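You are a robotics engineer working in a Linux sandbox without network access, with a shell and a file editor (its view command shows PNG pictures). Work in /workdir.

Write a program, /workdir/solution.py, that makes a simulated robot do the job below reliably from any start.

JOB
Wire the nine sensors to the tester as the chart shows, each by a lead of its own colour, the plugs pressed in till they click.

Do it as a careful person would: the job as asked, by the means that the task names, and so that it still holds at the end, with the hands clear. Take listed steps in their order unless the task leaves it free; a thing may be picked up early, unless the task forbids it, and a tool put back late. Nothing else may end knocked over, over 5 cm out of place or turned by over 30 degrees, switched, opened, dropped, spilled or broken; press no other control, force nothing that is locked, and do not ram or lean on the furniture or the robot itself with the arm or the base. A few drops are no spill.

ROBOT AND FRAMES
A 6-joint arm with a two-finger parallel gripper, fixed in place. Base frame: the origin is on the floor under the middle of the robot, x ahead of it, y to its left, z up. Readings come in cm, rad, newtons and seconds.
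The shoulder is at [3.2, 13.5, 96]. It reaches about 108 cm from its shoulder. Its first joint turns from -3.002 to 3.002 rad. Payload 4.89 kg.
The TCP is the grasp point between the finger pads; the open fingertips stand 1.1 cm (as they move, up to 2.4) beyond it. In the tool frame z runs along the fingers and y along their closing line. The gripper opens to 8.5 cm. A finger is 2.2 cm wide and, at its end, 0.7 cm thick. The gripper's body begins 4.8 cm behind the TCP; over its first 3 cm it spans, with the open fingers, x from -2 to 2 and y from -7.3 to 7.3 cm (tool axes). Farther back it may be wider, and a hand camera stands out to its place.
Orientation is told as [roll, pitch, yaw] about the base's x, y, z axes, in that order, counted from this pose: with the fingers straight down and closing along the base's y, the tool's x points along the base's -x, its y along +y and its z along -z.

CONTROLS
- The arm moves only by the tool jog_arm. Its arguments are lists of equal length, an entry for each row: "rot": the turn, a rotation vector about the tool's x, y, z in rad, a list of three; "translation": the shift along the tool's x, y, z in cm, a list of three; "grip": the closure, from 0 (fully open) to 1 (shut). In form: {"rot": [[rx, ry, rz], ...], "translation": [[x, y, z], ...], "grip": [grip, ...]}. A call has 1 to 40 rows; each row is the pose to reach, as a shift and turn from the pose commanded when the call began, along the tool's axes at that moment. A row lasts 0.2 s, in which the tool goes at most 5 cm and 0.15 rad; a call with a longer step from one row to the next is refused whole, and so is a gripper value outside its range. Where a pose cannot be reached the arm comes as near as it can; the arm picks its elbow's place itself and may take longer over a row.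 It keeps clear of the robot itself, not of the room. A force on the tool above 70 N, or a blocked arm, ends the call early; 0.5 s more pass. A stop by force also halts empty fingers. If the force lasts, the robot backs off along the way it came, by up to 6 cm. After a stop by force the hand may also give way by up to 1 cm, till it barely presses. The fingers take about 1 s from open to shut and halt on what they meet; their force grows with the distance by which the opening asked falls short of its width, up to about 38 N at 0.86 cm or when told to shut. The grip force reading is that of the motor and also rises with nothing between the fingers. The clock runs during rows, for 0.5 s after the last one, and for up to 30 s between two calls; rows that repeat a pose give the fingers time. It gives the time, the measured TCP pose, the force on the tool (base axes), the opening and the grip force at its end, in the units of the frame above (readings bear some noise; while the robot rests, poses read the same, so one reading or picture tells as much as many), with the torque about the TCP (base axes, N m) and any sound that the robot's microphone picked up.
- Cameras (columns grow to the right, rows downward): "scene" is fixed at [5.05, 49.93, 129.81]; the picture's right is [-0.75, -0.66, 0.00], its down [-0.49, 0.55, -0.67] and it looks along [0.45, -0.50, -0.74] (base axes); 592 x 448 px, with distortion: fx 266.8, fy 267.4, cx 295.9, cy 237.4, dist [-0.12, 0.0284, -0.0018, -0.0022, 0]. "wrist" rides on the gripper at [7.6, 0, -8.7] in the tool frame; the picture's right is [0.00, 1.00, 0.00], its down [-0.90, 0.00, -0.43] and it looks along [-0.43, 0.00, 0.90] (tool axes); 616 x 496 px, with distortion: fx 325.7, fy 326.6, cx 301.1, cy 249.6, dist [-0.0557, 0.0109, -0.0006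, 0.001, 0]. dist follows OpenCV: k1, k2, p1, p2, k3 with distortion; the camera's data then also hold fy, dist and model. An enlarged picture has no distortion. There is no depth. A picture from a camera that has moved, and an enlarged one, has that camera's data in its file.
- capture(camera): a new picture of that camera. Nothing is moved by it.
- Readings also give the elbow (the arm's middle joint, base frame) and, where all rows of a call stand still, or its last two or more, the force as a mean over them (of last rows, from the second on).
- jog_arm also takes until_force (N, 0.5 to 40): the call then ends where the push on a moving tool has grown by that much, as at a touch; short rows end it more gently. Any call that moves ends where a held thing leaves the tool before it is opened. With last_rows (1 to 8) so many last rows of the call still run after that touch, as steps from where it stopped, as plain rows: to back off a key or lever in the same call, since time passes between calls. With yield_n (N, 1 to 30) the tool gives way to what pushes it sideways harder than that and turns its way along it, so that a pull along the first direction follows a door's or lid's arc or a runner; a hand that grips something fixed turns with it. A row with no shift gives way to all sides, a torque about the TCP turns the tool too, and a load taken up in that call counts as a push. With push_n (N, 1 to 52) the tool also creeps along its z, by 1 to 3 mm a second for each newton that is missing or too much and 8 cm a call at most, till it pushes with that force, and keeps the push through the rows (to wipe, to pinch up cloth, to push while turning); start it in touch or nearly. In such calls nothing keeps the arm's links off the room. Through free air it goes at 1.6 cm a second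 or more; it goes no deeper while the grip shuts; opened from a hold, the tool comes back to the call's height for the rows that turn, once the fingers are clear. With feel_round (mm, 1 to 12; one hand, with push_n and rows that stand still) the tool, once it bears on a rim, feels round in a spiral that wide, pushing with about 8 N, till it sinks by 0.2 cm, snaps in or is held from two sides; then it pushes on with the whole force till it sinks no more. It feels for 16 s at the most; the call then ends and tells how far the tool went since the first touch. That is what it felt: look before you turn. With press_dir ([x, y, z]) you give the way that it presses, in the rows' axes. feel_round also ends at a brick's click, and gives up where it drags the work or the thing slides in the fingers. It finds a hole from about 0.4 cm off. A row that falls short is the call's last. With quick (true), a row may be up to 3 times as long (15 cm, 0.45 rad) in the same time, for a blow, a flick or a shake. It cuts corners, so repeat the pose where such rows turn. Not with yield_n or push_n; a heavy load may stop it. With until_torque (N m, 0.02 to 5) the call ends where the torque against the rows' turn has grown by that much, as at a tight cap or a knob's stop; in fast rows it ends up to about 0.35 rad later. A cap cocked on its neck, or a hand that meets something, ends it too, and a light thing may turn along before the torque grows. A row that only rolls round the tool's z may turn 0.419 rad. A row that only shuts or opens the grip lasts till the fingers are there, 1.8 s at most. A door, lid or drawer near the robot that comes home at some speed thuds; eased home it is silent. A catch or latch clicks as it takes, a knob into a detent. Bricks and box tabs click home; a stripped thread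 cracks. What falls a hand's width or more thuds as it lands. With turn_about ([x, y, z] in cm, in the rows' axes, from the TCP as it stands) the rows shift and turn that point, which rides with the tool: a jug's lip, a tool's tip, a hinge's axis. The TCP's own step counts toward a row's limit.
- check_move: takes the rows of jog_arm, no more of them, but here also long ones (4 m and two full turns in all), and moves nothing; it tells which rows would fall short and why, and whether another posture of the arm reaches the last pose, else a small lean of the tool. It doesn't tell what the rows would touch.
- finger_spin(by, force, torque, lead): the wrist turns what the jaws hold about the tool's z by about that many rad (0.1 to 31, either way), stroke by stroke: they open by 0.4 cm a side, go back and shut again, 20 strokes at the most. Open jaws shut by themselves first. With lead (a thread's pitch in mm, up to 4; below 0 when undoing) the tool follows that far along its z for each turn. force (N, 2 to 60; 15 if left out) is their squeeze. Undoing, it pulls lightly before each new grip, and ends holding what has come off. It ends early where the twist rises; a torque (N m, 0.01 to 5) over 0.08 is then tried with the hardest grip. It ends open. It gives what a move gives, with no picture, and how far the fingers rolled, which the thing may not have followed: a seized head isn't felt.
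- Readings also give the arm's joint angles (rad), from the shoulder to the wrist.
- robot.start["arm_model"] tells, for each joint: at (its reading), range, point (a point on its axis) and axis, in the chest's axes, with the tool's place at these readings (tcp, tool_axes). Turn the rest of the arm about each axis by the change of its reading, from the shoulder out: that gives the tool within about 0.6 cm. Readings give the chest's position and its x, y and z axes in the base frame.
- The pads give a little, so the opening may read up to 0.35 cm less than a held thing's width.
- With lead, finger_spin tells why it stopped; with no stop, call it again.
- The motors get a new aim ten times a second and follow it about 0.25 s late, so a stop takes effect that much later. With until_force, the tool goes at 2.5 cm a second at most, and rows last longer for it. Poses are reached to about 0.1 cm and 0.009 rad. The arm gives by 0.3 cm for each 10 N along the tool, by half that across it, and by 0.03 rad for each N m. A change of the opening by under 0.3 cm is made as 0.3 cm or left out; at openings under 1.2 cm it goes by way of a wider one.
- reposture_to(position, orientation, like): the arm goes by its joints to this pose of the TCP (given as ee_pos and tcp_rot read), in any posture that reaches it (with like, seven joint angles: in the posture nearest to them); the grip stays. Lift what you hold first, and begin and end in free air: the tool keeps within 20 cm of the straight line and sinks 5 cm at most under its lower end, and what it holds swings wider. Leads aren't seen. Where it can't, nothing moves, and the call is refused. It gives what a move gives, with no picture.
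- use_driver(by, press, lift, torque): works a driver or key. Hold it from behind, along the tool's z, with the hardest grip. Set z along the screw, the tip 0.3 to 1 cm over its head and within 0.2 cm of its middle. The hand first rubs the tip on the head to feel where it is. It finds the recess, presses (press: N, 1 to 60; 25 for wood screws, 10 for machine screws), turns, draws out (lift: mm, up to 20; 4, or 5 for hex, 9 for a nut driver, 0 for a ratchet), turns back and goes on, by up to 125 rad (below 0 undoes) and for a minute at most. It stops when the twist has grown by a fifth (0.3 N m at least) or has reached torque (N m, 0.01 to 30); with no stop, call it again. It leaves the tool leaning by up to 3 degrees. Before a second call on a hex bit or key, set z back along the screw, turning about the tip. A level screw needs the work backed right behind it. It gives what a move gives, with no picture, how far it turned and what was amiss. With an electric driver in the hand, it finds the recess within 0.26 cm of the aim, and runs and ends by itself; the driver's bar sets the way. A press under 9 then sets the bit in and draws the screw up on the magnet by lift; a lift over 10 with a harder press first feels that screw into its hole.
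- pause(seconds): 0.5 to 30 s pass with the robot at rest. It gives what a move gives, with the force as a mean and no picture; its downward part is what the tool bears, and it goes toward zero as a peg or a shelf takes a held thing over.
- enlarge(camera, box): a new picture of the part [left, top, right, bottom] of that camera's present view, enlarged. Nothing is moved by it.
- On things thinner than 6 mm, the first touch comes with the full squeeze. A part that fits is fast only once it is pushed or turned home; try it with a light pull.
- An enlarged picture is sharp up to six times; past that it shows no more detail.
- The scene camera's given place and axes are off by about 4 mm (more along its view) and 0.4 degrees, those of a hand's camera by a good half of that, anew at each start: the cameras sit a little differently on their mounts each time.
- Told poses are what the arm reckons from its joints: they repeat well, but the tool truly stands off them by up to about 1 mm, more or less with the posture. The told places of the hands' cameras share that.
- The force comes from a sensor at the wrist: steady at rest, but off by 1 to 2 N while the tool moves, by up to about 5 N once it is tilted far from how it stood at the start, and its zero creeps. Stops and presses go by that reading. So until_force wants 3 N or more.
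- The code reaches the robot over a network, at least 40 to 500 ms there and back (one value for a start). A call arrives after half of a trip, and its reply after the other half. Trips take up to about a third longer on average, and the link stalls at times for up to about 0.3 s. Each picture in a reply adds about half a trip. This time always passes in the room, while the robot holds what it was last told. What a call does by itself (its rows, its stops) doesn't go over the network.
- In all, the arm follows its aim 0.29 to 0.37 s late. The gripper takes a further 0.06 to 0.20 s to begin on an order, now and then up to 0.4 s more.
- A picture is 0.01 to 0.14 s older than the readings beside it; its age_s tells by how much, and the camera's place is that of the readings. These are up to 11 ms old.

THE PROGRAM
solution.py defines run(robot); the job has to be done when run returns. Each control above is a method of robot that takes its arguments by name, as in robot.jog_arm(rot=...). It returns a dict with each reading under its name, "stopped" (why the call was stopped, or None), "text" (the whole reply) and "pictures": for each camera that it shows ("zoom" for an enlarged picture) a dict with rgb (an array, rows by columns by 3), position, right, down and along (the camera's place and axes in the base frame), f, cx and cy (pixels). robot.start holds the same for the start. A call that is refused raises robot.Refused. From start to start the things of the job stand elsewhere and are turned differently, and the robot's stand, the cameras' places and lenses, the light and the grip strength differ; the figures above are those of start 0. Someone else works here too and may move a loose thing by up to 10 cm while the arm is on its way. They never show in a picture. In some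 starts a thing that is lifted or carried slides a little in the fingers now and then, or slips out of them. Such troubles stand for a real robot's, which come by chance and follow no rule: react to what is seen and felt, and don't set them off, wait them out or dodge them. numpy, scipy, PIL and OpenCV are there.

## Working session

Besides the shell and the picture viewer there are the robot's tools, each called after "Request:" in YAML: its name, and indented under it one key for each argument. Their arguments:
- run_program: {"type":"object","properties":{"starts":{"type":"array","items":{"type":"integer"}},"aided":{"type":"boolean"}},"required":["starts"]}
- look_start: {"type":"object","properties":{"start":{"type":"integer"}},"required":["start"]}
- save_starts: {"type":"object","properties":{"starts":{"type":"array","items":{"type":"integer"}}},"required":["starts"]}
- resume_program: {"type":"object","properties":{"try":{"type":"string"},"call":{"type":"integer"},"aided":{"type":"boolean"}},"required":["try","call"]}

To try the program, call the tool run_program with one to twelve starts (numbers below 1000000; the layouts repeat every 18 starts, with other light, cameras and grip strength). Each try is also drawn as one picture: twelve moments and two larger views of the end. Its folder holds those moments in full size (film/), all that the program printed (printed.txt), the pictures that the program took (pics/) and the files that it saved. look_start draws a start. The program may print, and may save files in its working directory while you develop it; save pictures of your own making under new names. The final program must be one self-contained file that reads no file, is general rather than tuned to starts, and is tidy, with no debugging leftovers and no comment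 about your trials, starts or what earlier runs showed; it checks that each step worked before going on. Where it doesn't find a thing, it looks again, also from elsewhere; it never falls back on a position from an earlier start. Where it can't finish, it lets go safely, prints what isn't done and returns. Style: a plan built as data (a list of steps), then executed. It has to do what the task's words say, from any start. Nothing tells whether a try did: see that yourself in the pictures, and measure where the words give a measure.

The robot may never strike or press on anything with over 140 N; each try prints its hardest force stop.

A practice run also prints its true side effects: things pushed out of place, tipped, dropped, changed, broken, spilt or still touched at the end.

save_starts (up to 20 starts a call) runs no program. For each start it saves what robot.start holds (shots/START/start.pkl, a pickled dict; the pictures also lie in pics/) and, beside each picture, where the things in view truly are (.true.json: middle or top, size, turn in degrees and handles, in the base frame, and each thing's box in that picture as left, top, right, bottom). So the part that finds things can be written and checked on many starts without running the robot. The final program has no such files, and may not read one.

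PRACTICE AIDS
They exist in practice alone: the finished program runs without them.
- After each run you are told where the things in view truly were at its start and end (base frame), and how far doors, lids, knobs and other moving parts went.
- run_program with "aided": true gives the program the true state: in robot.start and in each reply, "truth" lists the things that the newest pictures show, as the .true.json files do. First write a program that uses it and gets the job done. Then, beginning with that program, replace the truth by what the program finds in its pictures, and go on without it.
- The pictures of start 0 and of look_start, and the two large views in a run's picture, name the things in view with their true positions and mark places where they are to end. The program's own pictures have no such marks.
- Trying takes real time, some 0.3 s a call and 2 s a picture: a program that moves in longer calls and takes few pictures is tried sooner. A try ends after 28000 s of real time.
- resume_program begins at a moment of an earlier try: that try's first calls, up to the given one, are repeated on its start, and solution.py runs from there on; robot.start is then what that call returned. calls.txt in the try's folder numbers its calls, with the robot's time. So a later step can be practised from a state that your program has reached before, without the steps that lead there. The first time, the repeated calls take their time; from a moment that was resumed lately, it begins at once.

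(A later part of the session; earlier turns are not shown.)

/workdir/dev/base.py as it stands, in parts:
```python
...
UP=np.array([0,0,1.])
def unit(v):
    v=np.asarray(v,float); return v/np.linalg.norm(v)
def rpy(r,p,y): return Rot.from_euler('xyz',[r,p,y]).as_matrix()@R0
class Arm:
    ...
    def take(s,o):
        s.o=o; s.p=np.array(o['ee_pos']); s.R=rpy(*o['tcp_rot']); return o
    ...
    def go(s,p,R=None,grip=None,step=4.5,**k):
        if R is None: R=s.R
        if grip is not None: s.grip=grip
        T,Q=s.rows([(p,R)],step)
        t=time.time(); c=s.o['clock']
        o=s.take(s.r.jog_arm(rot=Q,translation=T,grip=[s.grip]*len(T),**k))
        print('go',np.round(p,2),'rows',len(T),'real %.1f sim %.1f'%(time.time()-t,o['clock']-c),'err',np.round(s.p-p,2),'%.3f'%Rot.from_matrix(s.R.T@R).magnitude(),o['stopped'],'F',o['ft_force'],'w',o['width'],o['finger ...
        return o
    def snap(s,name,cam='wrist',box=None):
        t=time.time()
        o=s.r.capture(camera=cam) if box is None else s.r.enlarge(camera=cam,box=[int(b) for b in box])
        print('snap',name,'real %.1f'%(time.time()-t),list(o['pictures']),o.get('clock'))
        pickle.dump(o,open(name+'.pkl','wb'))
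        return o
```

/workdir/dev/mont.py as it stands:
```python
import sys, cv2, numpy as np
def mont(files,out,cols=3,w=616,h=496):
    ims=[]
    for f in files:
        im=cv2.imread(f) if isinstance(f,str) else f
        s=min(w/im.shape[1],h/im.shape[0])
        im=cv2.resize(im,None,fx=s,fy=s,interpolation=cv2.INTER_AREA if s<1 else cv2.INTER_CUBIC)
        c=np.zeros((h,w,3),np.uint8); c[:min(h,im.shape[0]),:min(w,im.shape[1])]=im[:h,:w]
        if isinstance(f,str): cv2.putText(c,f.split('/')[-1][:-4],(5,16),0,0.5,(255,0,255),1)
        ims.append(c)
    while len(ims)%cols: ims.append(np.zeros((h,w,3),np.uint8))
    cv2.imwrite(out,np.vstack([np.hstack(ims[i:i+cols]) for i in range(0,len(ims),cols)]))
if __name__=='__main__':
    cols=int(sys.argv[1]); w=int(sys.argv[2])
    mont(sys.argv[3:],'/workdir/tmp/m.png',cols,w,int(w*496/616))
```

View /workdir/tmp/m.png

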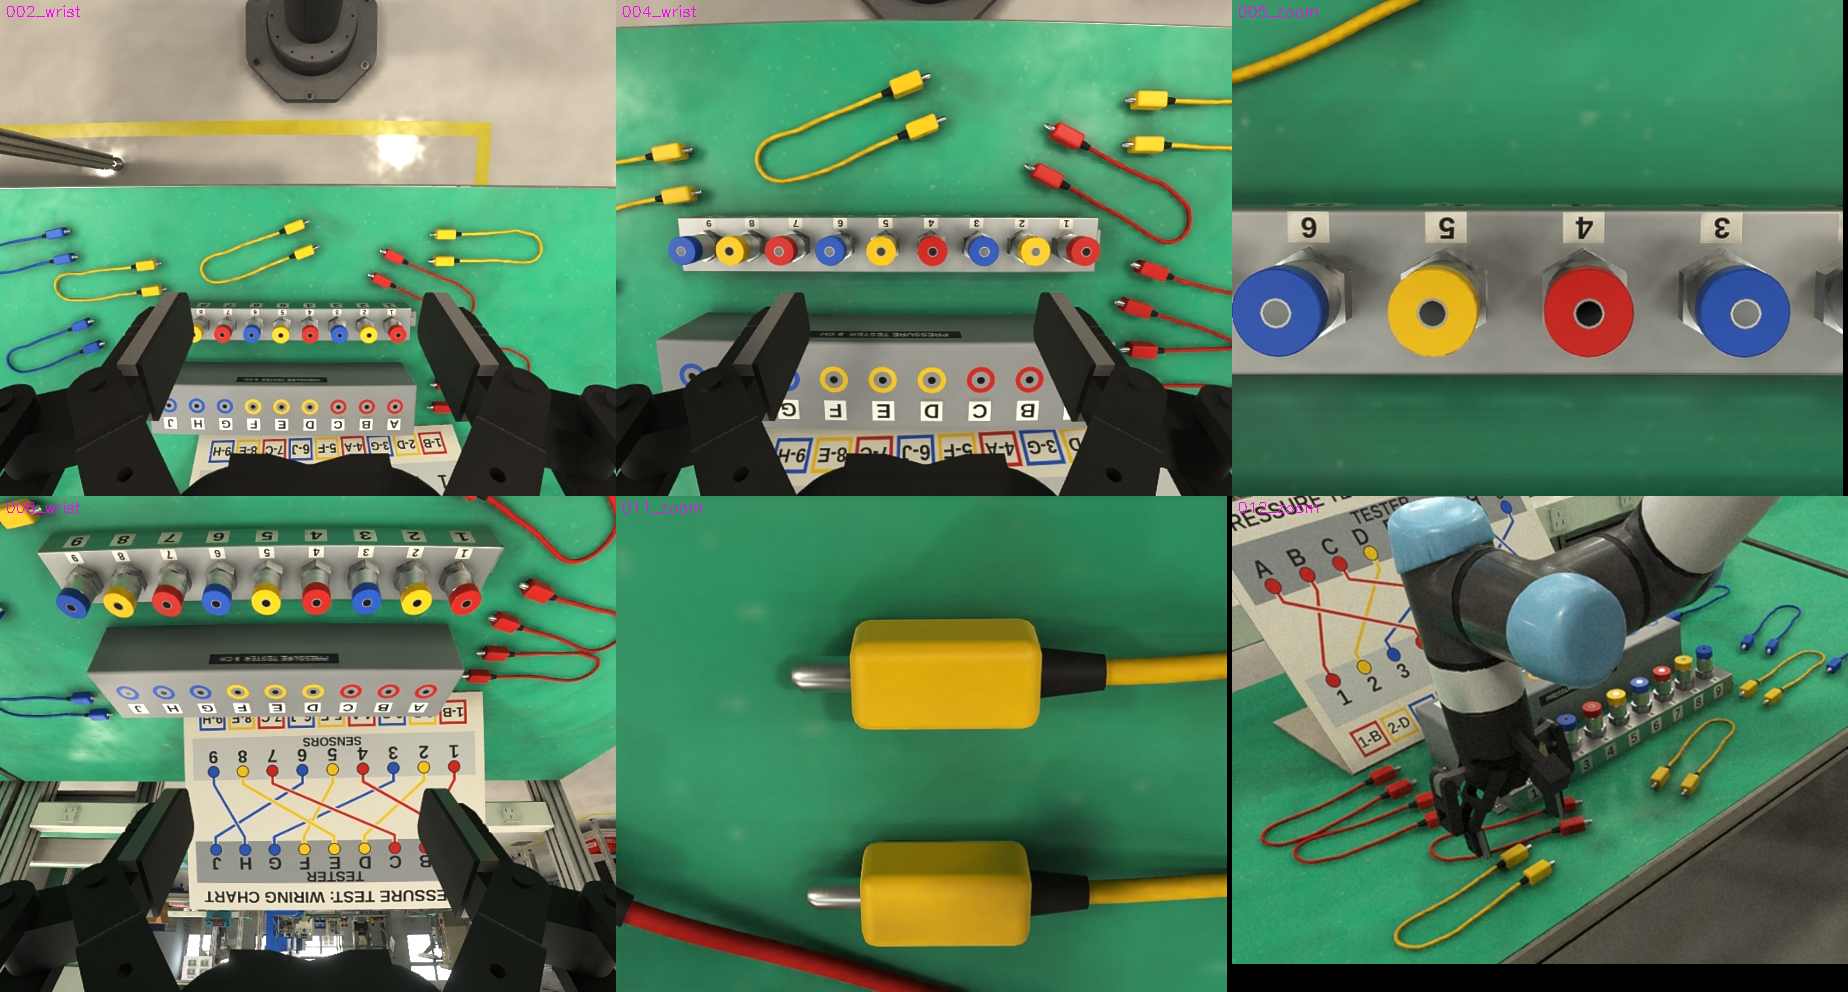

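```bash
cd /workdir; cat > dev/cam.py <<'EOF'
import numpy as np, cv2, json, pickle
class View:
    def __init__(s,p):
        s.rgb=p['rgb']; s.pos=np.array(p['position'],float)
        A=np.array([p['right'],p['down'],p['along']],float).T
        u,_,v=np.linalg.svd(A); s.A=u@v
        s.K=np.array([[p['f'],0,p['cx']],[0,p.get('fy',p['f']),p['cy']],[0,0,1.]])
        s.d=np.array(p.get('dist',np.zeros(5)),float)
    def ray(s,uv):
        uv=np.asarray(uv,float); q=cv2.undistortPoints(uv.reshape(-1,1,2),s.K,s.d).reshape(-1,2)
        r=np.c_[q,np.ones(len(q))]@s.A.T; r/=np.linalg.norm(r,axis=1)[:,None]
        return r.reshape(uv.shape[:-1]+(3,))
    def px(s,P):
        P=np.asarray(P,float); c=(P.reshape(-1,3)-s.pos)@s.A
        return cv2.projectPoints(c,np.zeros(3),np.zeros(3),s.K,s.d)[0].reshape(P.shape[:-1]+(2,))
    def atz(s,uv,z):
        r=s.ray(uv); return s.pos+r*((z-s.pos[2])/r[...,2:])
def load(f):
    p=json.load(open(f[:-4]+'.json')); p['rgb']=cv2.imread(f)[...,::-1].copy(); return View(p)
def tri(obs):
    M=np.zeros((3,3));b=np.zeros(3)
    for v,uv in obs:
        r=v.ray(uv);P=np.eye(3)-np.outer(r,r);M+=P;b+=P@v.pos
    X=np.linalg.solve(M,b); return X,[np.linalg.norm(v.px(X)-uv).round(1) for v,uv in obs]
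EOF
cat > tmp/t.py <<'EOF'
import sys; sys.path.insert(0,'dev')
from cam import *
np.set_printoptions(precision=2,suppress=True)
D='runs/003_start0/pics/'
a,b,c=[load(D+f) for f in ['002_wrist.png','004_wrist.png','008_wrist.png']]
def B(x,y): return (b,(x-616,y))
def C(x,y): return (c,(x,y-496))
def A(x,y): return (a,(x,y))
print('s1',tri([A(398,333),B(1086,252),C(466,603)]))
print('s5',tri([A(281,335),B(881,251),C(266,603)]))
print('s9',tri([B(681,251),C(71,603)]))
print('A',tri([A(395,406),C(426,692)]))
print('B',tri([A(366,407),B(1029,379),C(389,692)]))
print('E',tri([A(281,407),B(882,380),C(275,692)]))
print('J',tri([A(169,406),C(127,693)]))
print('tester corner',tri([A(415,393),C(462,672)]))
print('tester back corner',tri([A(415,430),C(463,716)]))
print('rail corner',tri([B(1099,219),C(504,548)]))
print('rail corner',tri([B(678,218),C(38,548)]))
print('chart 9-H',tri([B(792,455),C(212,720)]))
z=load(D+'011_zoom.png')
print(z.atz([[792-616,677-496],[851-616,675-496],[1041-616,675-496],[1105-616,672-496]],74.7))
print(z.atz([[851-616,690-496],[1041-616,690-496],[945-616,729-496]],75.4),z.atz([[945-616,620-496]],74.0))
print(z.atz([[830-616,663-496],[830-616,691-496],[1150-616,656-496],[1150-616,683-496],[1045-616,650-496],[1045-616,697-496]],74.7))
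z=load(D+'005_zoom.png')
print(z.atz([[1544-1232,312],[1634-1232,312],[1576-1232,313],[1603-1232,313],[1432-1232,313],[1589-1232,313]],81))
EOF
python3 tmp/t.py
```

```text
s1 (array([75.15, 10.45, 80.22]), [np.float64(1.3), np.float64(1.7), np.float64(1.6)])
s5 (array([75.16, -5.69, 80.43]), [np.float64(0.3), np.float64(0.7), np.float64(0.2)])
s9 (array([ 75.32, -22.23,  79.72]), [np.float64(3.0), np.float64(2.7)])
A (array([85.69, 10.41, 80.8 ]), [np.float64(0.2), np.float64(0.2)])
B (array([85.82,  6.38, 80.74]), [np.float64(0.5), np.float64(0.2), np.float64(0.6)])
E (array([85.99, -5.77, 80.54]), [np.float64(0.2), np.float64(0.8), np.float64(0.4)])
J (array([ 86.18, -22.  ,  80.35]), [np.float64(0.3), np.float64(0.4)])
tester corner (array([84.58, 13.99, 79.13]), [np.float64(1.7), np.float64(2.6)])
tester back corner (array([86.63, 13.09, 83.78]), [np.float64(7.0), np.float64(9.8)])
rail corner (array([72.79, 13.54, 76.45]), [np.float64(0.1), np.float64(0.1)])
rail corner (array([ 72.81, -25.15,  75.78]), [np.float64(3.0), np.float64(3.1)])
chart 9-H (array([ 96.8 , -15.66,  76.64]), [np.float64(0.2), np.float64(0.1)])
[[61.99 16.02 74.7 ]
 [61.95 16.91 74.7 ]
 [61.96 19.78 74.7 ]
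 [61.91 20.74 74.7 ]]
[[61.91 16.96 75.4 ]
 [61.91 19.71 75.4 ]
 [62.53 18.32 75.4 ]] [[61.32 18.34 74.  ]]
[[61.76 16.6  74.7 ]
 [62.22 16.58 74.7 ]
 [61.65 21.4  74.7 ]
 [62.09 21.44 74.7 ]
 [61.56 19.82 74.7 ]
 [62.32 19.86 74.7 ]]
[[75.01 -2.93 81.  ]
 [75.   -0.68 81.  ]
 [75.03 -2.13 81.  ]
 [75.03 -1.45 81.  ]
 [75.04 -5.74 81.  ]
 [75.03 -1.8  81.  ]]
```

```bash
cd /workdir; cat >> dev/base.py <<'EOF'
def pickR(a,th):
    a=unit(a); up=unit(UP-a*a[2]); z=np.sin(th)*a-np.cos(th)*up; x=np.sin(th)*up+np.cos(th)*a
    return np.c_[x,np.cross(z,x),z]
def insR(h,th):
    h=unit(h); z=-np.cos(th)*h-np.sin(th)*UP; x=np.sin(th)*h-np.cos(th)*UP
    return np.c_[x,np.cross(z,x),z]
EOF
cat dev/base.py > solution.py; cat >> solution.py <<'EOF'
def run(robot):
    a=Arm(robot)
    th=np.radians(55)
    c=np.array([61.3,-4.2,74.7]); d=unit([-0.7,2.1,0])
    R=pickR(d,th)
    corner=np.array([-1.1,0,2.4])
    p=c-0.2*d-0.5*UP-R@corner
    inhand=R.T@(c-p); print(inhand)
    B=[180,90,330,220]
    a.go(p+12*UP,R,grip=0.62)
    a.go(p+4*UP,R)
    a.snap('a'); a.snap('s','scene',B)
    o=a.go(p,R,until_force=5); print(o['text'])
    a.snap('b')
    o=a.take(robot.jog_arm(rot=[[0,0,0]],translation=[[0,0,0]],grip=[1])); a.grip=1; print(o['text'])
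    a.snap('c'); a.snap('cz',box=[230,230,370,342]); a.snap('s','scene',B)
    a.go(p+10*UP,R,step=2)
    a.snap('d'); a.snap('s','scene',B)
    Ri=insR([-1,0,0],th)
    s=np.array([75.4,-5.9,80.5])
    pi=s+2.4*UP-Ri@inhand
    a.go(pi+4*UP,Ri,step=2)
    a.snap('e'); a.snap('ez',box=[230,230,370,342]); a.snap('s','scene',B)
    a.go(pi+0.5*UP,Ri,step=2)
    a.snap('f'); a.snap('fz',box=[230,180,400,316])
    o=a.go(pi-1.5*UP,Ri,step=0.2,until_force=6); print(o['text'])
    a.snap('gz',box=[230,180,400,316])
    o=a.take(robot.jog_arm(rot=[[0,0,0]]*10,translation=[[0,0,0]]*10,grip=[1]*10,push_n=30,feel_round=4,press_dir=(a.R.T@-UP).tolist())); print(o['text'])
    a.snap('hz',box=[230,180,400,316])
    o=a.take(robot.jog_arm(rot=[[0,0,0]],translation=[[0,0,0]],grip=[0.7])); a.grip=0.7; print(o['text'])
    a.go(a.p-5*Ri[:,2],Ri)
    a.snap('i')
    a.go([66,-5,100],rpy(0,0,0))
    o=a.snap('j'); a.snap('s','scene',B); print(o['truth'])
EOF
```

```text
(no output)
```

Request:
run_program:
  starts: [0]
  aided: true

```text
start 0: the program ran to its end; ended at 38 s after 30 calls; force stops 0; side effects: none; picture: runs/004_start0/film.png
truly, at the start (base frame, cm): red lead middle [71.4, 18.1, 74.3]; red plug middle [65.7, 10.6, 74.7], turned -117.0 degrees; red plug middle [69.3, 8.9, 74.7], turned -80.0 degrees; yellow lead middle [64.3, 27.4, 74.3]; yellow plug middle [62.3, 18.1, 74.7], turned -91.0 degrees; yellow plug middle [66.3, 18.2, 74.7], turned -55.0 degrees; blue lead middle [65.9, -49.2, 74.3]; red lead middle [82.9, 28.1, 74.3]; red plug middle [78.3, 19.9, 74.7], turned -134.0 degrees; red plug middle [82.1, 18.7, 74.7], turned 93.0 degrees; yellow lead middle [66.4, -12.2, 74.3]; yellow plug middle [61.3, -4.2, 74.7], turned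 -66.0 degrees; yellow plug middle [65.0, -2.8, 74.7], turned -1.0 degrees; red lead middle [89.2, 28.9, 74.3]; red plug middle [86.6, 19.8, 74.7], turned 45.0 degrees; red plug middle [90.6, 19.6, 74.7], turned -62.0 degrees
truly, at the end (base frame, cm): red lead middle [71.4, 18.1, 74.3]; red plug middle [65.7, 10.6, 74.7], turned -117.0 degrees; red plug middle [69.3, 8.9, 74.7], turned -80.0 degrees; yellow lead middle [64.3, 27.4, 74.3]; yellow plug middle [62.3, 18.1, 74.7], turned -91.0 degrees; yellow plug middle [66.3, 18.2, 74.7], turned -55.0 degrees; blue lead middle [65.9, -49.2, 74.3]; blue plug middle [62.2, -40.5, 74.7], turned -76.0 degrees; blue plug middle [66.1, -39.7, 74.7], turned -11.0 degrees; red lead middle [82.9, 28.1, 74.3]; red plug middle [78.3, 19.9, 74.7], turned -134.0 degrees; red plug middle [82.1, 18.7, 74.7], turned 93.0 degrees; yellow lead middle [75.2, -9.3, 82.2]; yellow plug middle [75.4, -6.0, 82.1], turned 1.0 degrees; yellow plug middle [67.9, -2.1, 75.4], turned -151.0 degrees; blue lead middle [82.0, -45.9, 74.3]
i real 0.7 ['wrist'] None
go [ 66  -5 100] rows 5 real 0.8 sim 2.1 err [-0.01  0.07  0.12] 0.004 None F [-0.5, -0.1, -0.1] w 2.55 0.0
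snap j real 0.8 ['wrist'] None
snap s real 0.6 ['zoom'] None
[{'name': 'red lead', 'centre': [71.4, 18.1, 74.3], 'corners': [[75.5, 22.1, 74.2], [72.5, 23.5, 74.2], [66.6, 12.5, 74.7], [70.2, 10.8, 74.7]], 'top_z': 74.7}, {'name': 'red plug', 'centre': [65.7, 10.6, 74.7], 'size': [1.4, 1.4, 4.8], 'yaw': -117.0, 'tilt': 90, 'foot_top_z': [74.0, 75.4]}, {'name': 'red plug', 'centre': [69.3, 8.9, 74.7], 'size': [1.4, 1.4, 4.8], 'yaw': -80.0, 'tilt': 90, 'foot_top_z': [74.0, 75.4]}, {'name': 'yellow lead', 'centre': [64.3, 27.4, 74.3], 'corners': [[66.3, 20.3, 74.7], [65.8, 33.2, 74.2], [62.9, 32.8, 74.2], [62.3, 20.3, 74.7]], 'top_z': 74.7}, {'name': 'yellow plug', 'centre': [62.3, 18.1, 74.7], 'size': [1.4, 1.4, 4.8], 'yaw': -91.0, 'tilt': 90, 'foot_top_z': [74.0, 75.4]}, {'name': 'yellow plug', 'centre': [66.3, 18.2, 74.7], 'size': [1.4, 1.4, 4.8], 'yaw': -55.0, 'tilt': 90, 'foot_top_z': [74.0, 75.4]}, {'name': 'blue lead', 'centre': [65.9, -49.2, 74.3], 'corners': [[68.2, -54.6, 74.2], [66.5, -41.8, 74.7], [62.6, -42.6, 74.7], [65.4, -55.2, 74.2]], 'top_z': 74.7}, {'name': 'blue plug', 'centre': [62.2, -40.5, 74.7], 'size': [1.4, 1.4, 4.8], 'yaw': -76.0, 'tilt': 90, 'foot_top_z': [74.0, 75.4]}, {'name': 'blue plug', 'centre': [66.1, -39.7, 74.7], 'size': [1.4, 1.4, 4.8], 'yaw': -11.0, 'tilt': 90, 'foot_top_z': [74.0, 75.4]}, {'name': 'red lead', 'centre': [82.9, 28.1, 74.3], 'corners': [[86.1, 33.2, 74.2], [83.2, 33.7, 74.2], [78.9, 22.0, 74.7], [82.7, 20.7, 74.7]], 'top_z': 74.7}, {'name': 'red plug', 'centre': [78.3, 19.9, 74.7], 'size': [1.4, 1.4, 4.8], 'yaw': -134.0, 'tilt': 90, 'foot_top_z': [74.0, 75.4]}, {'name': 'red plug', 'centre': [82.1, 18.7, 74.7], 'size': [1.4, 1.4, 4.8], 'yaw': 93.0, 'tilt': 90, 'foot_top_z': [74.0, 75.4]}, {'name': 'yellow lead', 'centre':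 [75.2, -9.3, 82.2], 'corners': [[78.4, -11.3, 85.2], [69.4, -3.6, 76.2], [69.4, -3.6, 76.2], [77.0, -14.5, 82.8]], 'top_z': 87.1}, {'name': 'yellow plug', 'centre': [75.4, -6.0, 82.1], 'size': [1.4, 1.4, 4.8], 'yaw': 1.0, 'tilt': 3, 'foot_top_z': [79.7, 84.5]}, {'name': 'yellow plug', 'centre': [67.9, -2.1, 75.4], 'size': [1.4, 1.4, 4.8], 'yaw': -151.0, 'tilt': 70, 'foot_top_z': [73.7, 77.2]}, {'name': 'blue lead', 'centre': [82.0, -45.9, 74.3], 'corners': [[85.2, -50.9, 74.2], [81.2, -38.6, 74.7], [77.5, -40.1, 74.7], [82.6, -52.0, 74.2]], 'top_z': 74.7}]
```

```bash
cd /workdir; grep -v -e '^chest' -e '^elbow' -e '^joint' -e '^snap' -e "^\[{" runs/004_start0/printed.txt | cut -c1-300; python3 dev/mont.py 4 460 $(ls runs/004_start0/pics/*.png | tail -n +3 | grep -v 004_)
```

```text
[-5.75708691e-01  1.45928153e-15  2.27704219e+00]
go [61.79 -5.66 88.48] rows 11 real 1.3 sim 3.0 err [ 0.01 -0.04  0.05] 0.002 None F [-2.1, -2.0, 0.6] w 3.25 0.1
go [61.79 -5.66 80.48] rows 2 real 0.6 sim 1.2 err [-0.05  0.05 -0.03] 0.006 None F [-2.2, -2.1, 0.4] w 3.25 0.1
go [61.79 -5.66 76.48] rows 1 real 1.1 sim 3.0 err [ 0.1  -0.01 -0.02] 0.007 None F [-2.0, -2.0, 0.8] w 3.25 0.1
clock: 7.2
ee_pos: [61.89, -5.67, 76.46]
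tcp_rot: [0.01, 0.958, -1.245]
ft_force: [-2.0, -2.0, 0.8]
moment: [0.04, -0.17, -0.35]
width: 3.25
finger_force: 0.1
clock: 8.8
ee_pos: [61.89, -5.67, 76.46]
tcp_rot: [0.01, 0.958, -1.245]
ft_force: [-2.0, -2.1, 0.8]
mean force: [-1.98, -1.97, 0.8]
moment: [0.06, -0.17, -0.36]
width: 1.4
finger_force: 37.3
go [61.79 -5.66 86.48] rows 6 real 2.7 sim 2.8 err [-0.08  0.03  0.02] 0.006 None F [-1.6, -2.1, 0.5] w 1.4 37.8
go [73.62 -5.9  88.44] rows 14 real 5.9 sim 4.2 err [ 0.06  0.02 -0.04] 0.007 None F [-0.4, -0.1, -0.3] w 1.4 37.7
go [73.62 -5.9  84.94] rows 2 real 1.8 sim 2.0 err [ 0.04  0.05 -0.06] 0.004 None F [0.1, 0.1, 0.2] w 1.4 38.0
go [73.62 -5.9  82.94] rows 10 real 2.4 sim 2.4 err [ 0.03 -0.02  1.45] 0.003 stopped in row 6: the force on the tool changed by as much as was asked; the commanded pose now lies on the row's line, as far along as the tool got F [1.2, 0.2, 0.1] w 1.4 37.6
clock: 20.2
ee_pos: [73.65, -5.92, 84.39]
tcp_rot: [0.0, -0.613, -0.002]
ft_force: [1.2, 0.2, 0.1]
moment: [-0.07, -0.07, 0.03]
width: 1.4
finger_force: 37.6
stopped in row 6: the force on the tool changed by as much as was asked; the commanded pose now lies on the row's line, as far along as the tool got
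clock: 32.9
ee_pos: [73.55, -6.04, 83.56]
tcp_rot: [0.016, -0.668, 0.016]
ft_force: [0.2, -0.4, 0.6]
mean force: [-0.82, 0.23, 9.64]
moment: [-0.05, -0.06, 0.05]
width: 1.4
finger_force: 37.4
the tool went since the first touch: [-0.11, -0.14, -0.8]
heard: snap
stopped in row 10: it sank and bears again, or is held from two sides; the commanded pose is now the measured one
clock: 34.4
ee_pos: [73.56, -6.05, 83.56]
tcp_rot: [0.016, -0.667, 0.014]
ft_force: [-0.4, -0.1, 0.2]
mean force: [-0.28, -0.1, 0.24]
moment: [-0.01, -0.04, 0.05]
width: 2.55
finger_force: 0.0
go [70.69 -6.05 87.66] rows 2 real 0.6 sim 1.2 err [ 0.02 -0.04 -0.14] 0.004 None F [-0.2, -0.2, 0.0] w 2.6 0.1
go [ 66  -5 100] rows 5 real 0.8 sim 2.1 err [-0.01  0.07  0.12] 0.004 None F [-0.5, -0.1, -0.1] w 2.55 0.0Traceback (most recent call last):
  File "/workdir/dev/mont.py", line 15, in <module>
    mont(sys.argv[3:],'/workdir/tmp/m.png',cols,w,int(w*496/616))
    ~~~~^^^^^^^^^^^^^^^^^^^^^^^^^^^^^^^^^^^^^^^^^^^^^^^^^^^^^^^^^
  File "/workdir/dev/mont.py", line 12, in mont
    cv2.imwrite(out,np.vstack([np.hstack(ims[i:i+cols]) for i in range(0,len(ims),cols)]))
                    ~~~~~~~~~^^^^^^^^^^^^^^^^^^^^^^^^^^^^^^^^^^^^^^^^^^^^^^^^^^^^^^^^^^^^
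    return _nx.concatenate(arrs, 0, dtype=dtype, casting=casting)
           ~~~~~~~~~~~~~~~^^^^^^^^^^^^^^^^^^^^^^^^^^^^^^^^^^^^^^^
ValueError: need at least one array to concatenate
```

View /workdir/tmp/m.png

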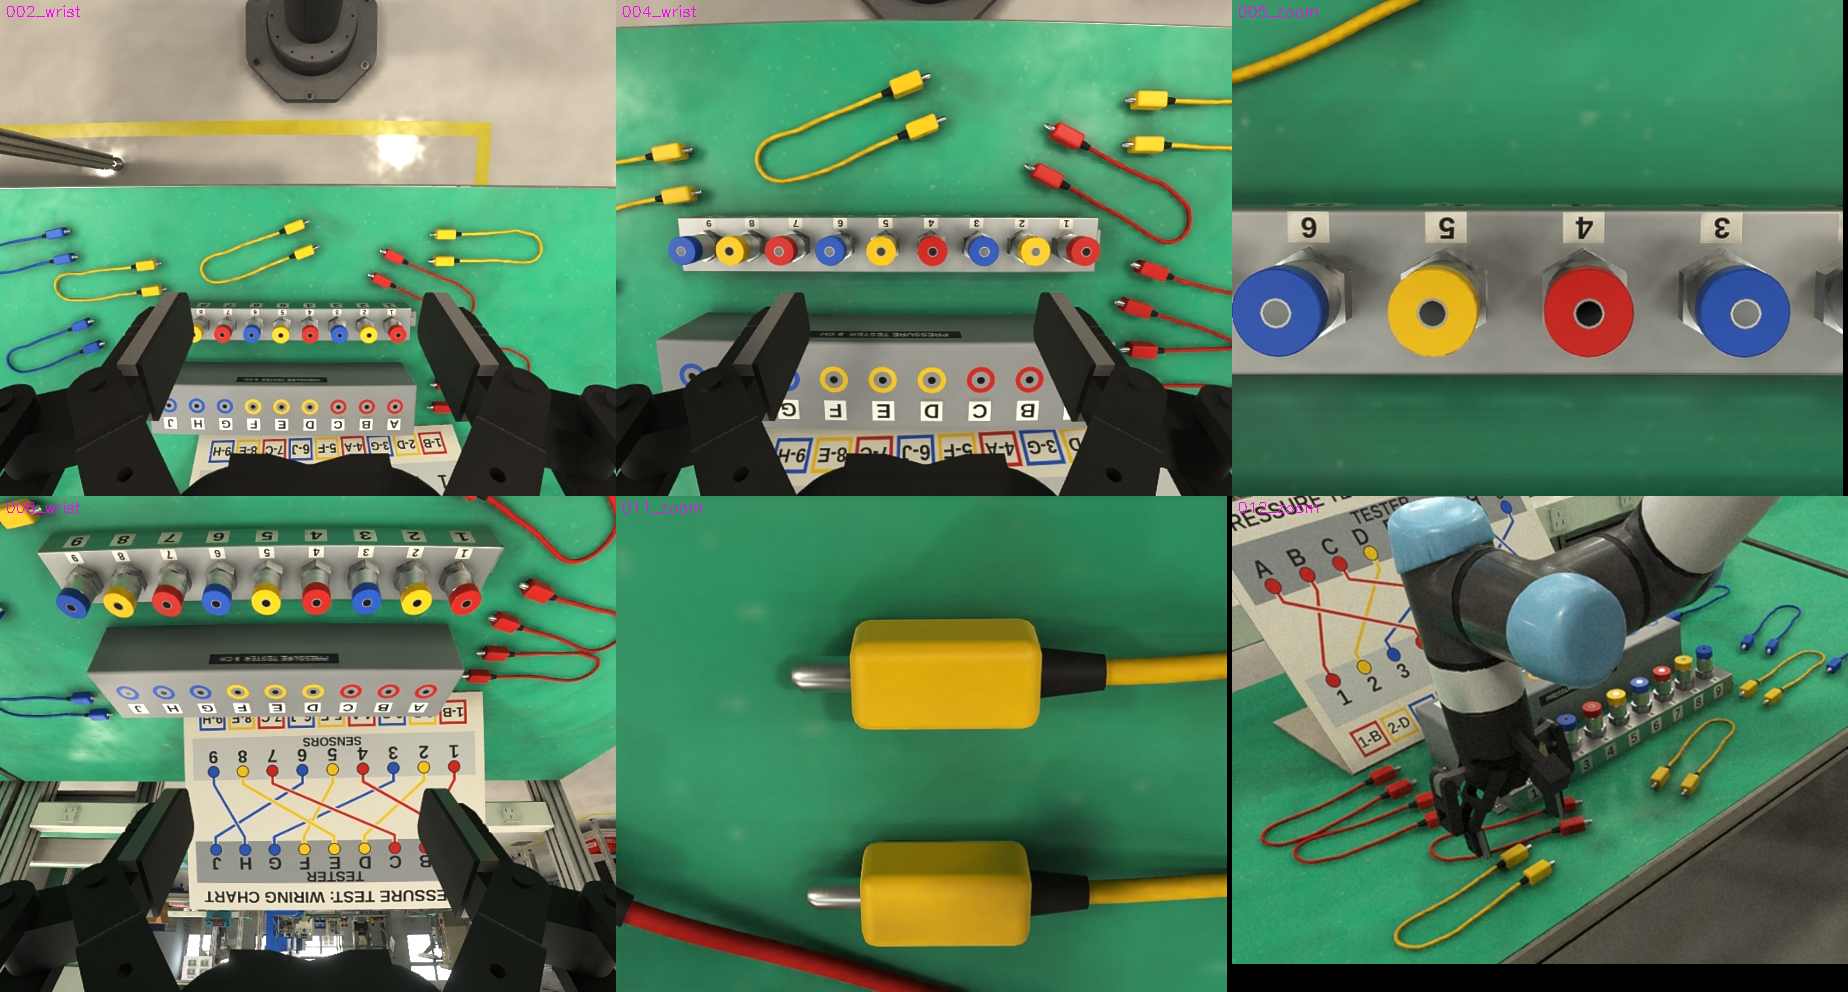

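```bash
cd /workdir; python3 dev/mont.py 5 380 $(ls runs/004_start0/pics/*.png | tail -n +3) && echo ok
```

```text
ok
```

View /workdir/tmp/m.png

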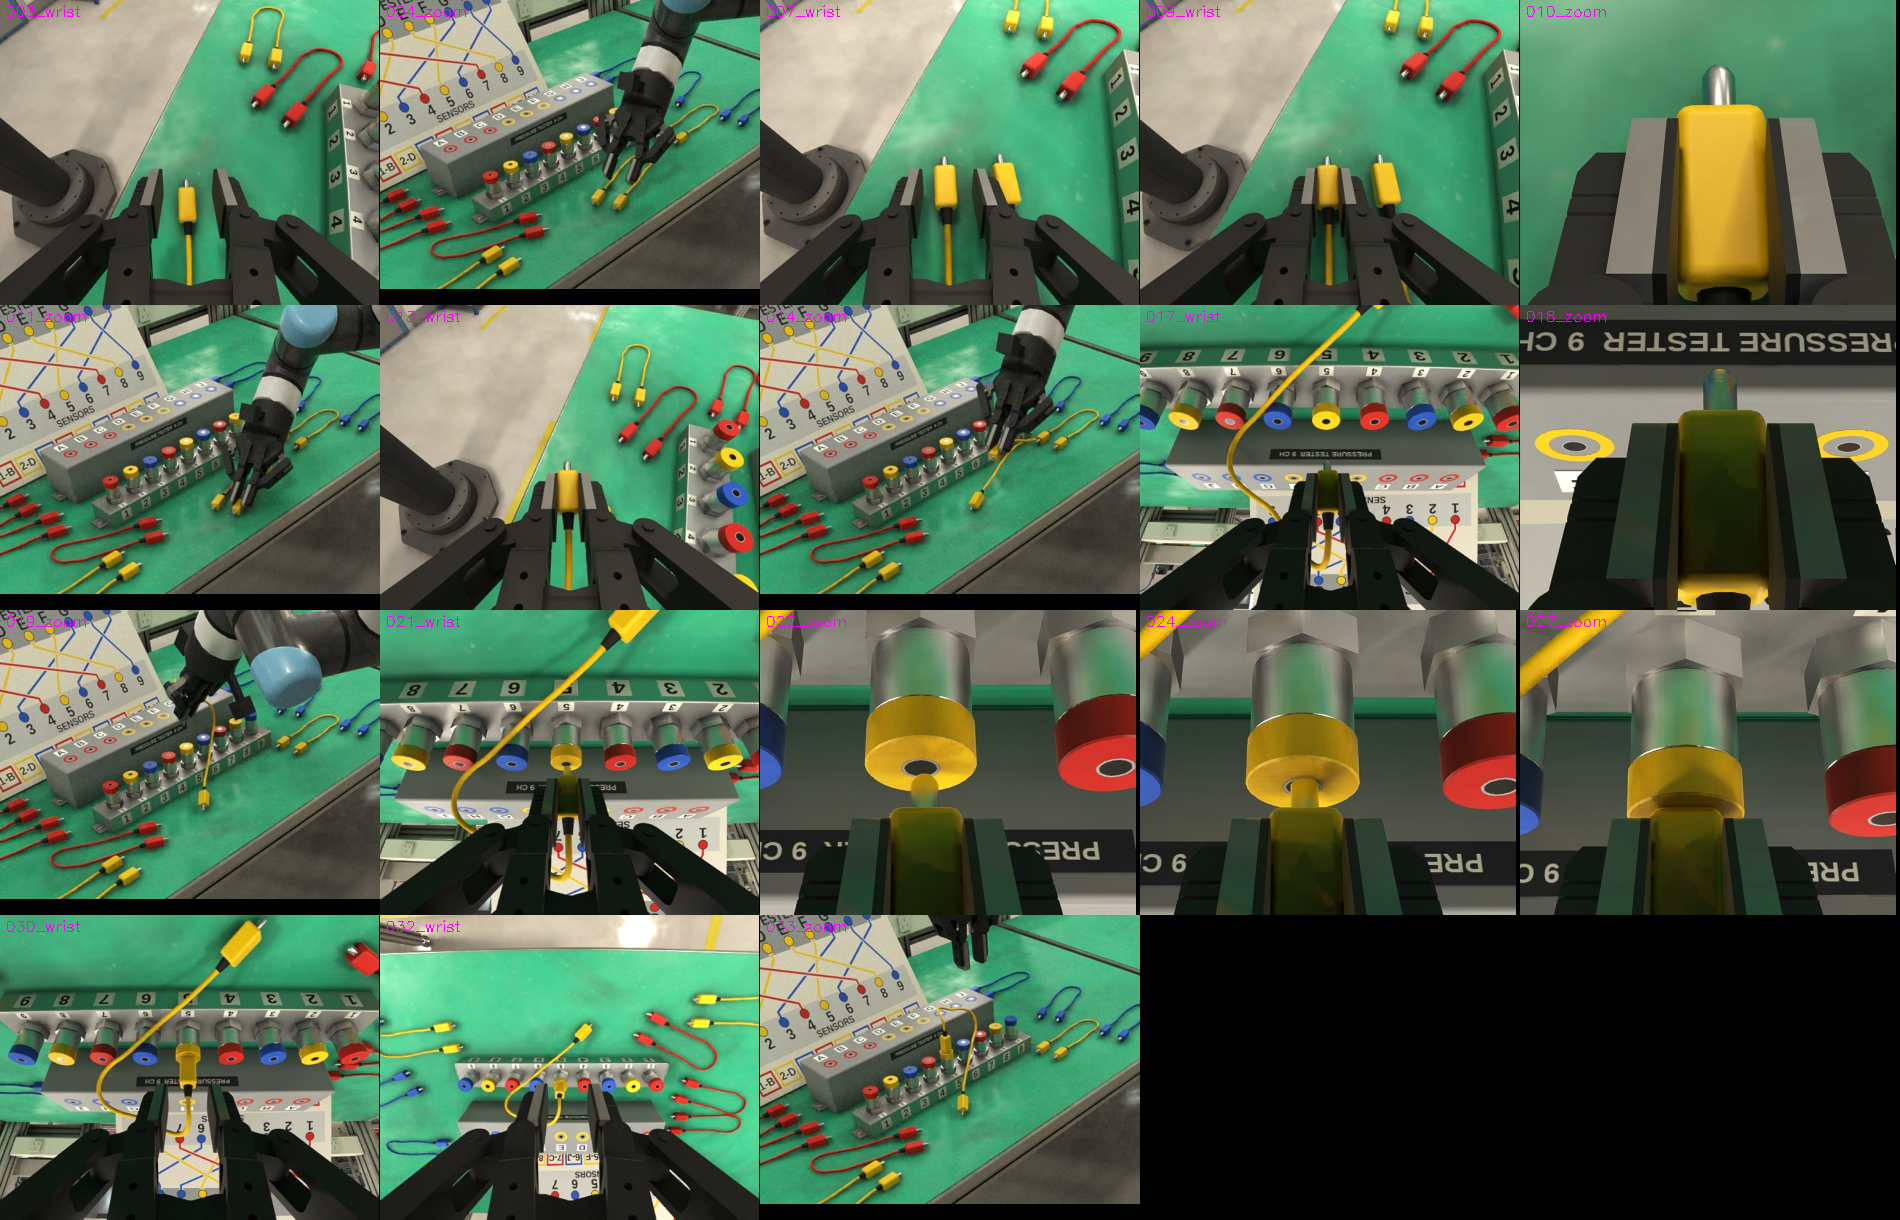

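```bash
cd /workdir; cat dev/base.py > solution.py; cat >> solution.py <<'EOF'
def short(o): print('   ',{k:o[k] for k in o if k in('ee_pos','tcp_rot','ft_force','mean force','moment','heard','width')})
def run(robot):
    a=Arm(robot)
    S=robot.start['pictures']['scene']
    z=np.array(S['down']); al=np.array(S['along']); r=np.array(S['right'])
    p=np.array(S['position'])+al*58+z*(-2)
    print(p)
    a.go(p,np.c_[np.cross(-al,z),-al,z],grip=0.62)
    a.snap('t','scene',[216,100,376,250])
    a.go(p,np.c_[-al,np.cross(z,-al),z],grip=0.62)
    a.snap('t','scene',[236,140,356,250])
    th=np.radians(65)
    c=np.array([61.3,-4.2,74.7]); d=unit([-0.7,2.1,0])
    R=pickR(d,th)
    corner=np.array([-1.1,0,2.4])
    p=c-0.2*d-0.5*UP-R@corner
    inhand=R.T@(c-p); print(inhand)
    B=[170,70,340,220]
    a.go([47,10,100],rpy(0,0,0))
    a.go(p+12*UP,R,grip=0.62)
    a.go(p+2*UP,R)
    o=a.go(p,R,until_force=5)
    o=a.take(robot.jog_arm(rot=[[0,0,0]],translation=[[0,0,0]],grip=[1])); a.grip=1; short(o)
    a.snap('s','scene',B)
    a.go(p+15*UP,R,step=3)
    Ri=insR([0,-1,0],th)
    s=np.array([86.25,-6.05,80.7])
    pi=s+2.4*UP-Ri@inhand
    a.go(np.array([60,-6,112])-Ri@inhand,Ri,step=3)
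    o=a.snap('s','scene',[150,0,400,220]); print([t for t in o['truth'] if 'yellow' in t['name']])
    a.snap('w')
    a.go(np.array([61,-6,104])-Ri@inhand,Ri,step=2)
    a.go(np.array([70,-6,94])-Ri@inhand,Ri,step=2)
    a.snap('s','scene',B)
    a.go(pi+6*UP,Ri,step=2)
    a.snap('s','scene',B)
    a.go(pi+0.3*UP,Ri,step=2)
    a.snap('f'); a.snap('fz',box=[220,220,390,356])
    for i in range(14):
        o=a.take(robot.jog_arm(rot=[[0,0,0]],translation=[(a.R.T@(-0.15*UP)).tolist()],grip=[1])); short(o)
        if 'heard' in o or o['ft_force'][2]>30: break
    a.snap('fz',box=[220,220,390,356])
    o=a.take(robot.jog_arm(rot=[[0,0,0]],translation=[[0,0,0]],grip=[0.72])); a.grip=0.72; short(o)
    a.go(a.p-7*Ri[:,2],Ri)
    a.go([68,-5,100],rpy(0,0,0),grip=0)
    a.go([68,-5,92],rpy(0,0,0),grip=0)
    o=a.snap('j'); a.snap('s','scene',B); print([t for t in o['truth'] if 'yellow' in t['name']])
EOF
```

```text
(no output)
```

Request:
run_program:
  starts: [0]
  aided: true

```text
start 0: the program ran to its end; ended at 53 s after 40 calls; force stops 0; side effects: none; picture: runs/005_start0/film.png
truly, at the start (base frame, cm): red lead middle [71.4, 18.1, 74.3]; red plug middle [65.7, 10.6, 74.7], turned -117.0 degrees; red plug middle [69.3, 8.9, 74.7], turned -80.0 degrees; yellow lead middle [64.3, 27.4, 74.3]; yellow plug middle [62.3, 18.1, 74.7], turned -91.0 degrees; yellow plug middle [66.3, 18.2, 74.7], turned -55.0 degrees; blue lead middle [65.9, -49.2, 74.3]; red lead middle [82.9, 28.1, 74.3]; red plug middle [78.3, 19.9, 74.7], turned -134.0 degrees; red plug middle [82.1, 18.7, 74.7], turned 93.0 degrees; yellow lead middle [66.4, -12.2, 74.3]; yellow plug middle [61.3, -4.2, 74.7], turned -66.0 degrees; yellow plug middle [65.0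, -2.8, 74.7], turned -1.0 degrees; red lead middle [89.2, 28.9, 74.3]; red plug middle [86.6, 19.8, 74.7], turned 45.0 degrees; red plug middle [90.6, 19.6, 74.7], turned -62.0 degrees
truly, at the end (base frame, cm): red lead middle [71.4, 18.1, 74.3]; red plug middle [65.7, 10.6, 74.7], turned -117.0 degrees; red plug middle [69.3, 8.9, 74.7], turned -80.0 degrees; yellow lead middle [64.3, 27.4, 74.3]; yellow plug middle [62.3, 18.1, 74.7], turned -91.0 degrees; yellow plug middle [66.3, 18.2, 74.7], turned -55.0 degrees; blue lead middle [65.9, -49.2, 74.3]; blue plug middle [62.2, -40.5, 74.7], turned -76.0 degrees; blue plug middle [66.1, -39.7, 74.7], turned -11.0 degrees; red lead middle [82.9, 28.1, 74.3]; red plug middle [78.3, 19.9, 74.7], turned -134.0 degrees; red plug middle [82.1, 18.7, 74.7], turned 93.0 degrees; yellow lead middle [79.9, 0.1, 81.0]; yellow plug middle [83.1, -7.3, 81.9], turned 81.0 degrees; yellow plug middle [70.9, -1.9, 75.6], turned -28.0 degrees; blue lead middle [82.0, -45.9, 74.3]
, 'width': 1.4}
    {'ee_pos': [86.2, -7.65, 85.22], 'tcp_rot': [0.002, -0.447, 1.573], 'ft_force': [-3.8, 0.2, 12.9], 'moment': [0.26, -0.05, -0.04], 'width': 1.4}
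    {'ee_pos': [86.2, -7.65, 85.21], 'tcp_rot': [0.002, -0.449, 1.573], 'ft_force': [-4.4, 0.4, 17.0], 'moment': [0.35, 0.0, -0.03], 'width': 1.4}
    {'ee_pos': [86.2, -7.66, 85.21], 'tcp_rot': [0.002, -0.451, 1.574], 'ft_force': [-4.9, 0.9, 19.1], 'moment': [0.34, 0.01, -0.01], 'width': 1.4}
    {'ee_pos': [86.2, -7.67, 85.21], 'tcp_rot': [0.0, -0.452, 1.574], 'ft_force': [-5.7, 1.3, 23.0], 'moment': [0.41, 0.05, 0.0], 'width': 1.4}
    {'ee_pos': [86.22, -7.66, 85.2], 'tcp_rot': [0.0, -0.454, 1.574], 'ft_force': [-5.9, 1.5, 25.0], 'moment': [0.48, 0.08, 0.01], 'width': 1.4}
    {'ee_pos': [86.22, -7.66, 85.19], 'tcp_rot': [0.0, -0.455, 1.575], 'ft_force': [-6.8, 1.7, 28.8], 'moment': [0.57, 0.09, 0.03], 'width': 1.4}
    {'ee_pos': [86.22, -7.67, 85.19], 'tcp_rot': [0.0, -0.457, 1.575], 'ft_force': [-7.3, 2.1, 30.9], 'moment': [0.6, 0.07, 0.01], 'width': 1.4}
snap fz real 0.7 ['zoom'] None
    {'ee_pos': [86.23, -7.7, 85.17], 'tcp_rot': [0.003, -0.464, 1.573], 'ft_force': [-1.3, -0.9, 0.8], 'mean force': [-1.16, -0.85, 0.92], 'moment': [0.03, -0.16, -0.12], 'width': 2.4}
go [ 86.23 -10.66  91.51] rows 2 real 2.0 sim 1.2 err [ 0.03  0.25 -1.45] 0.027 None F [-0.9, -0.6, -0.1] w 2.4 0.0
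go [ 68  -5 100] rows 12 real 1.6 sim 3.2 err [-0.07 -0.07 -0.01] 0.002 None F [-0.3, -0.1, 0.0] w 8.53 0.1
go [68 -5 92] rows 2 real 0.6 sim 1.2 err [0.   0.03 0.05] 0.007 None F [0.2, -0.3, 0.4] w 8.53 0.1
snap j real 1.1 ['wrist'] None
snap s real 0.7 ['zoom'] None
[{'name': 'yellow lead', 'centre': [64.3, 27.4, 74.3], 'corners': [[66.3, 20.3, 74.7], [65.8, 33.2, 74.2], [62.9, 32.8, 74.2], [62.3, 20.3, 74.7]], 'top_z': 74.7}, {'name': 'yellow plug', 'centre': [62.3, 18.1, 74.7], 'size': [1.4, 1.4, 4.8], 'yaw': -91.0, 'tilt': 90, 'foot_top_z': [74.0, 75.4]}, {'name': 'yellow plug', 'centre': [66.3, 18.2, 74.7], 'size': [1.4, 1.4, 4.8], 'yaw': -55.0, 'tilt': 90, 'foot_top_z': [74.0, 75.4]}, {'name': 'yellow lead', 'centre': [79.9, 0.1, 81.0], 'corners': [[84.2, 3.4, 83.3], [82.7, 4.7, 81.2], [72.5, -1.1, 76.7], [80.9, -7.0, 81.9]], 'top_z': 83.8}, {'name': 'yellow plug', 'centre': [83.1, -7.3, 81.9], 'size': [1.4, 1.4, 4.8], 'yaw': 81.0, 'tilt': 90, 'foot_top_z': [81.0, 82.8]}, {'name': 'yellow plug', 'centre': [70.9, -1.9, 75.6], 'size': [1.4, 1.4, 4.8], 'yaw': -28.0, 'tilt': 58, 'foot_top_z': [73.5, 77.7]}]
```

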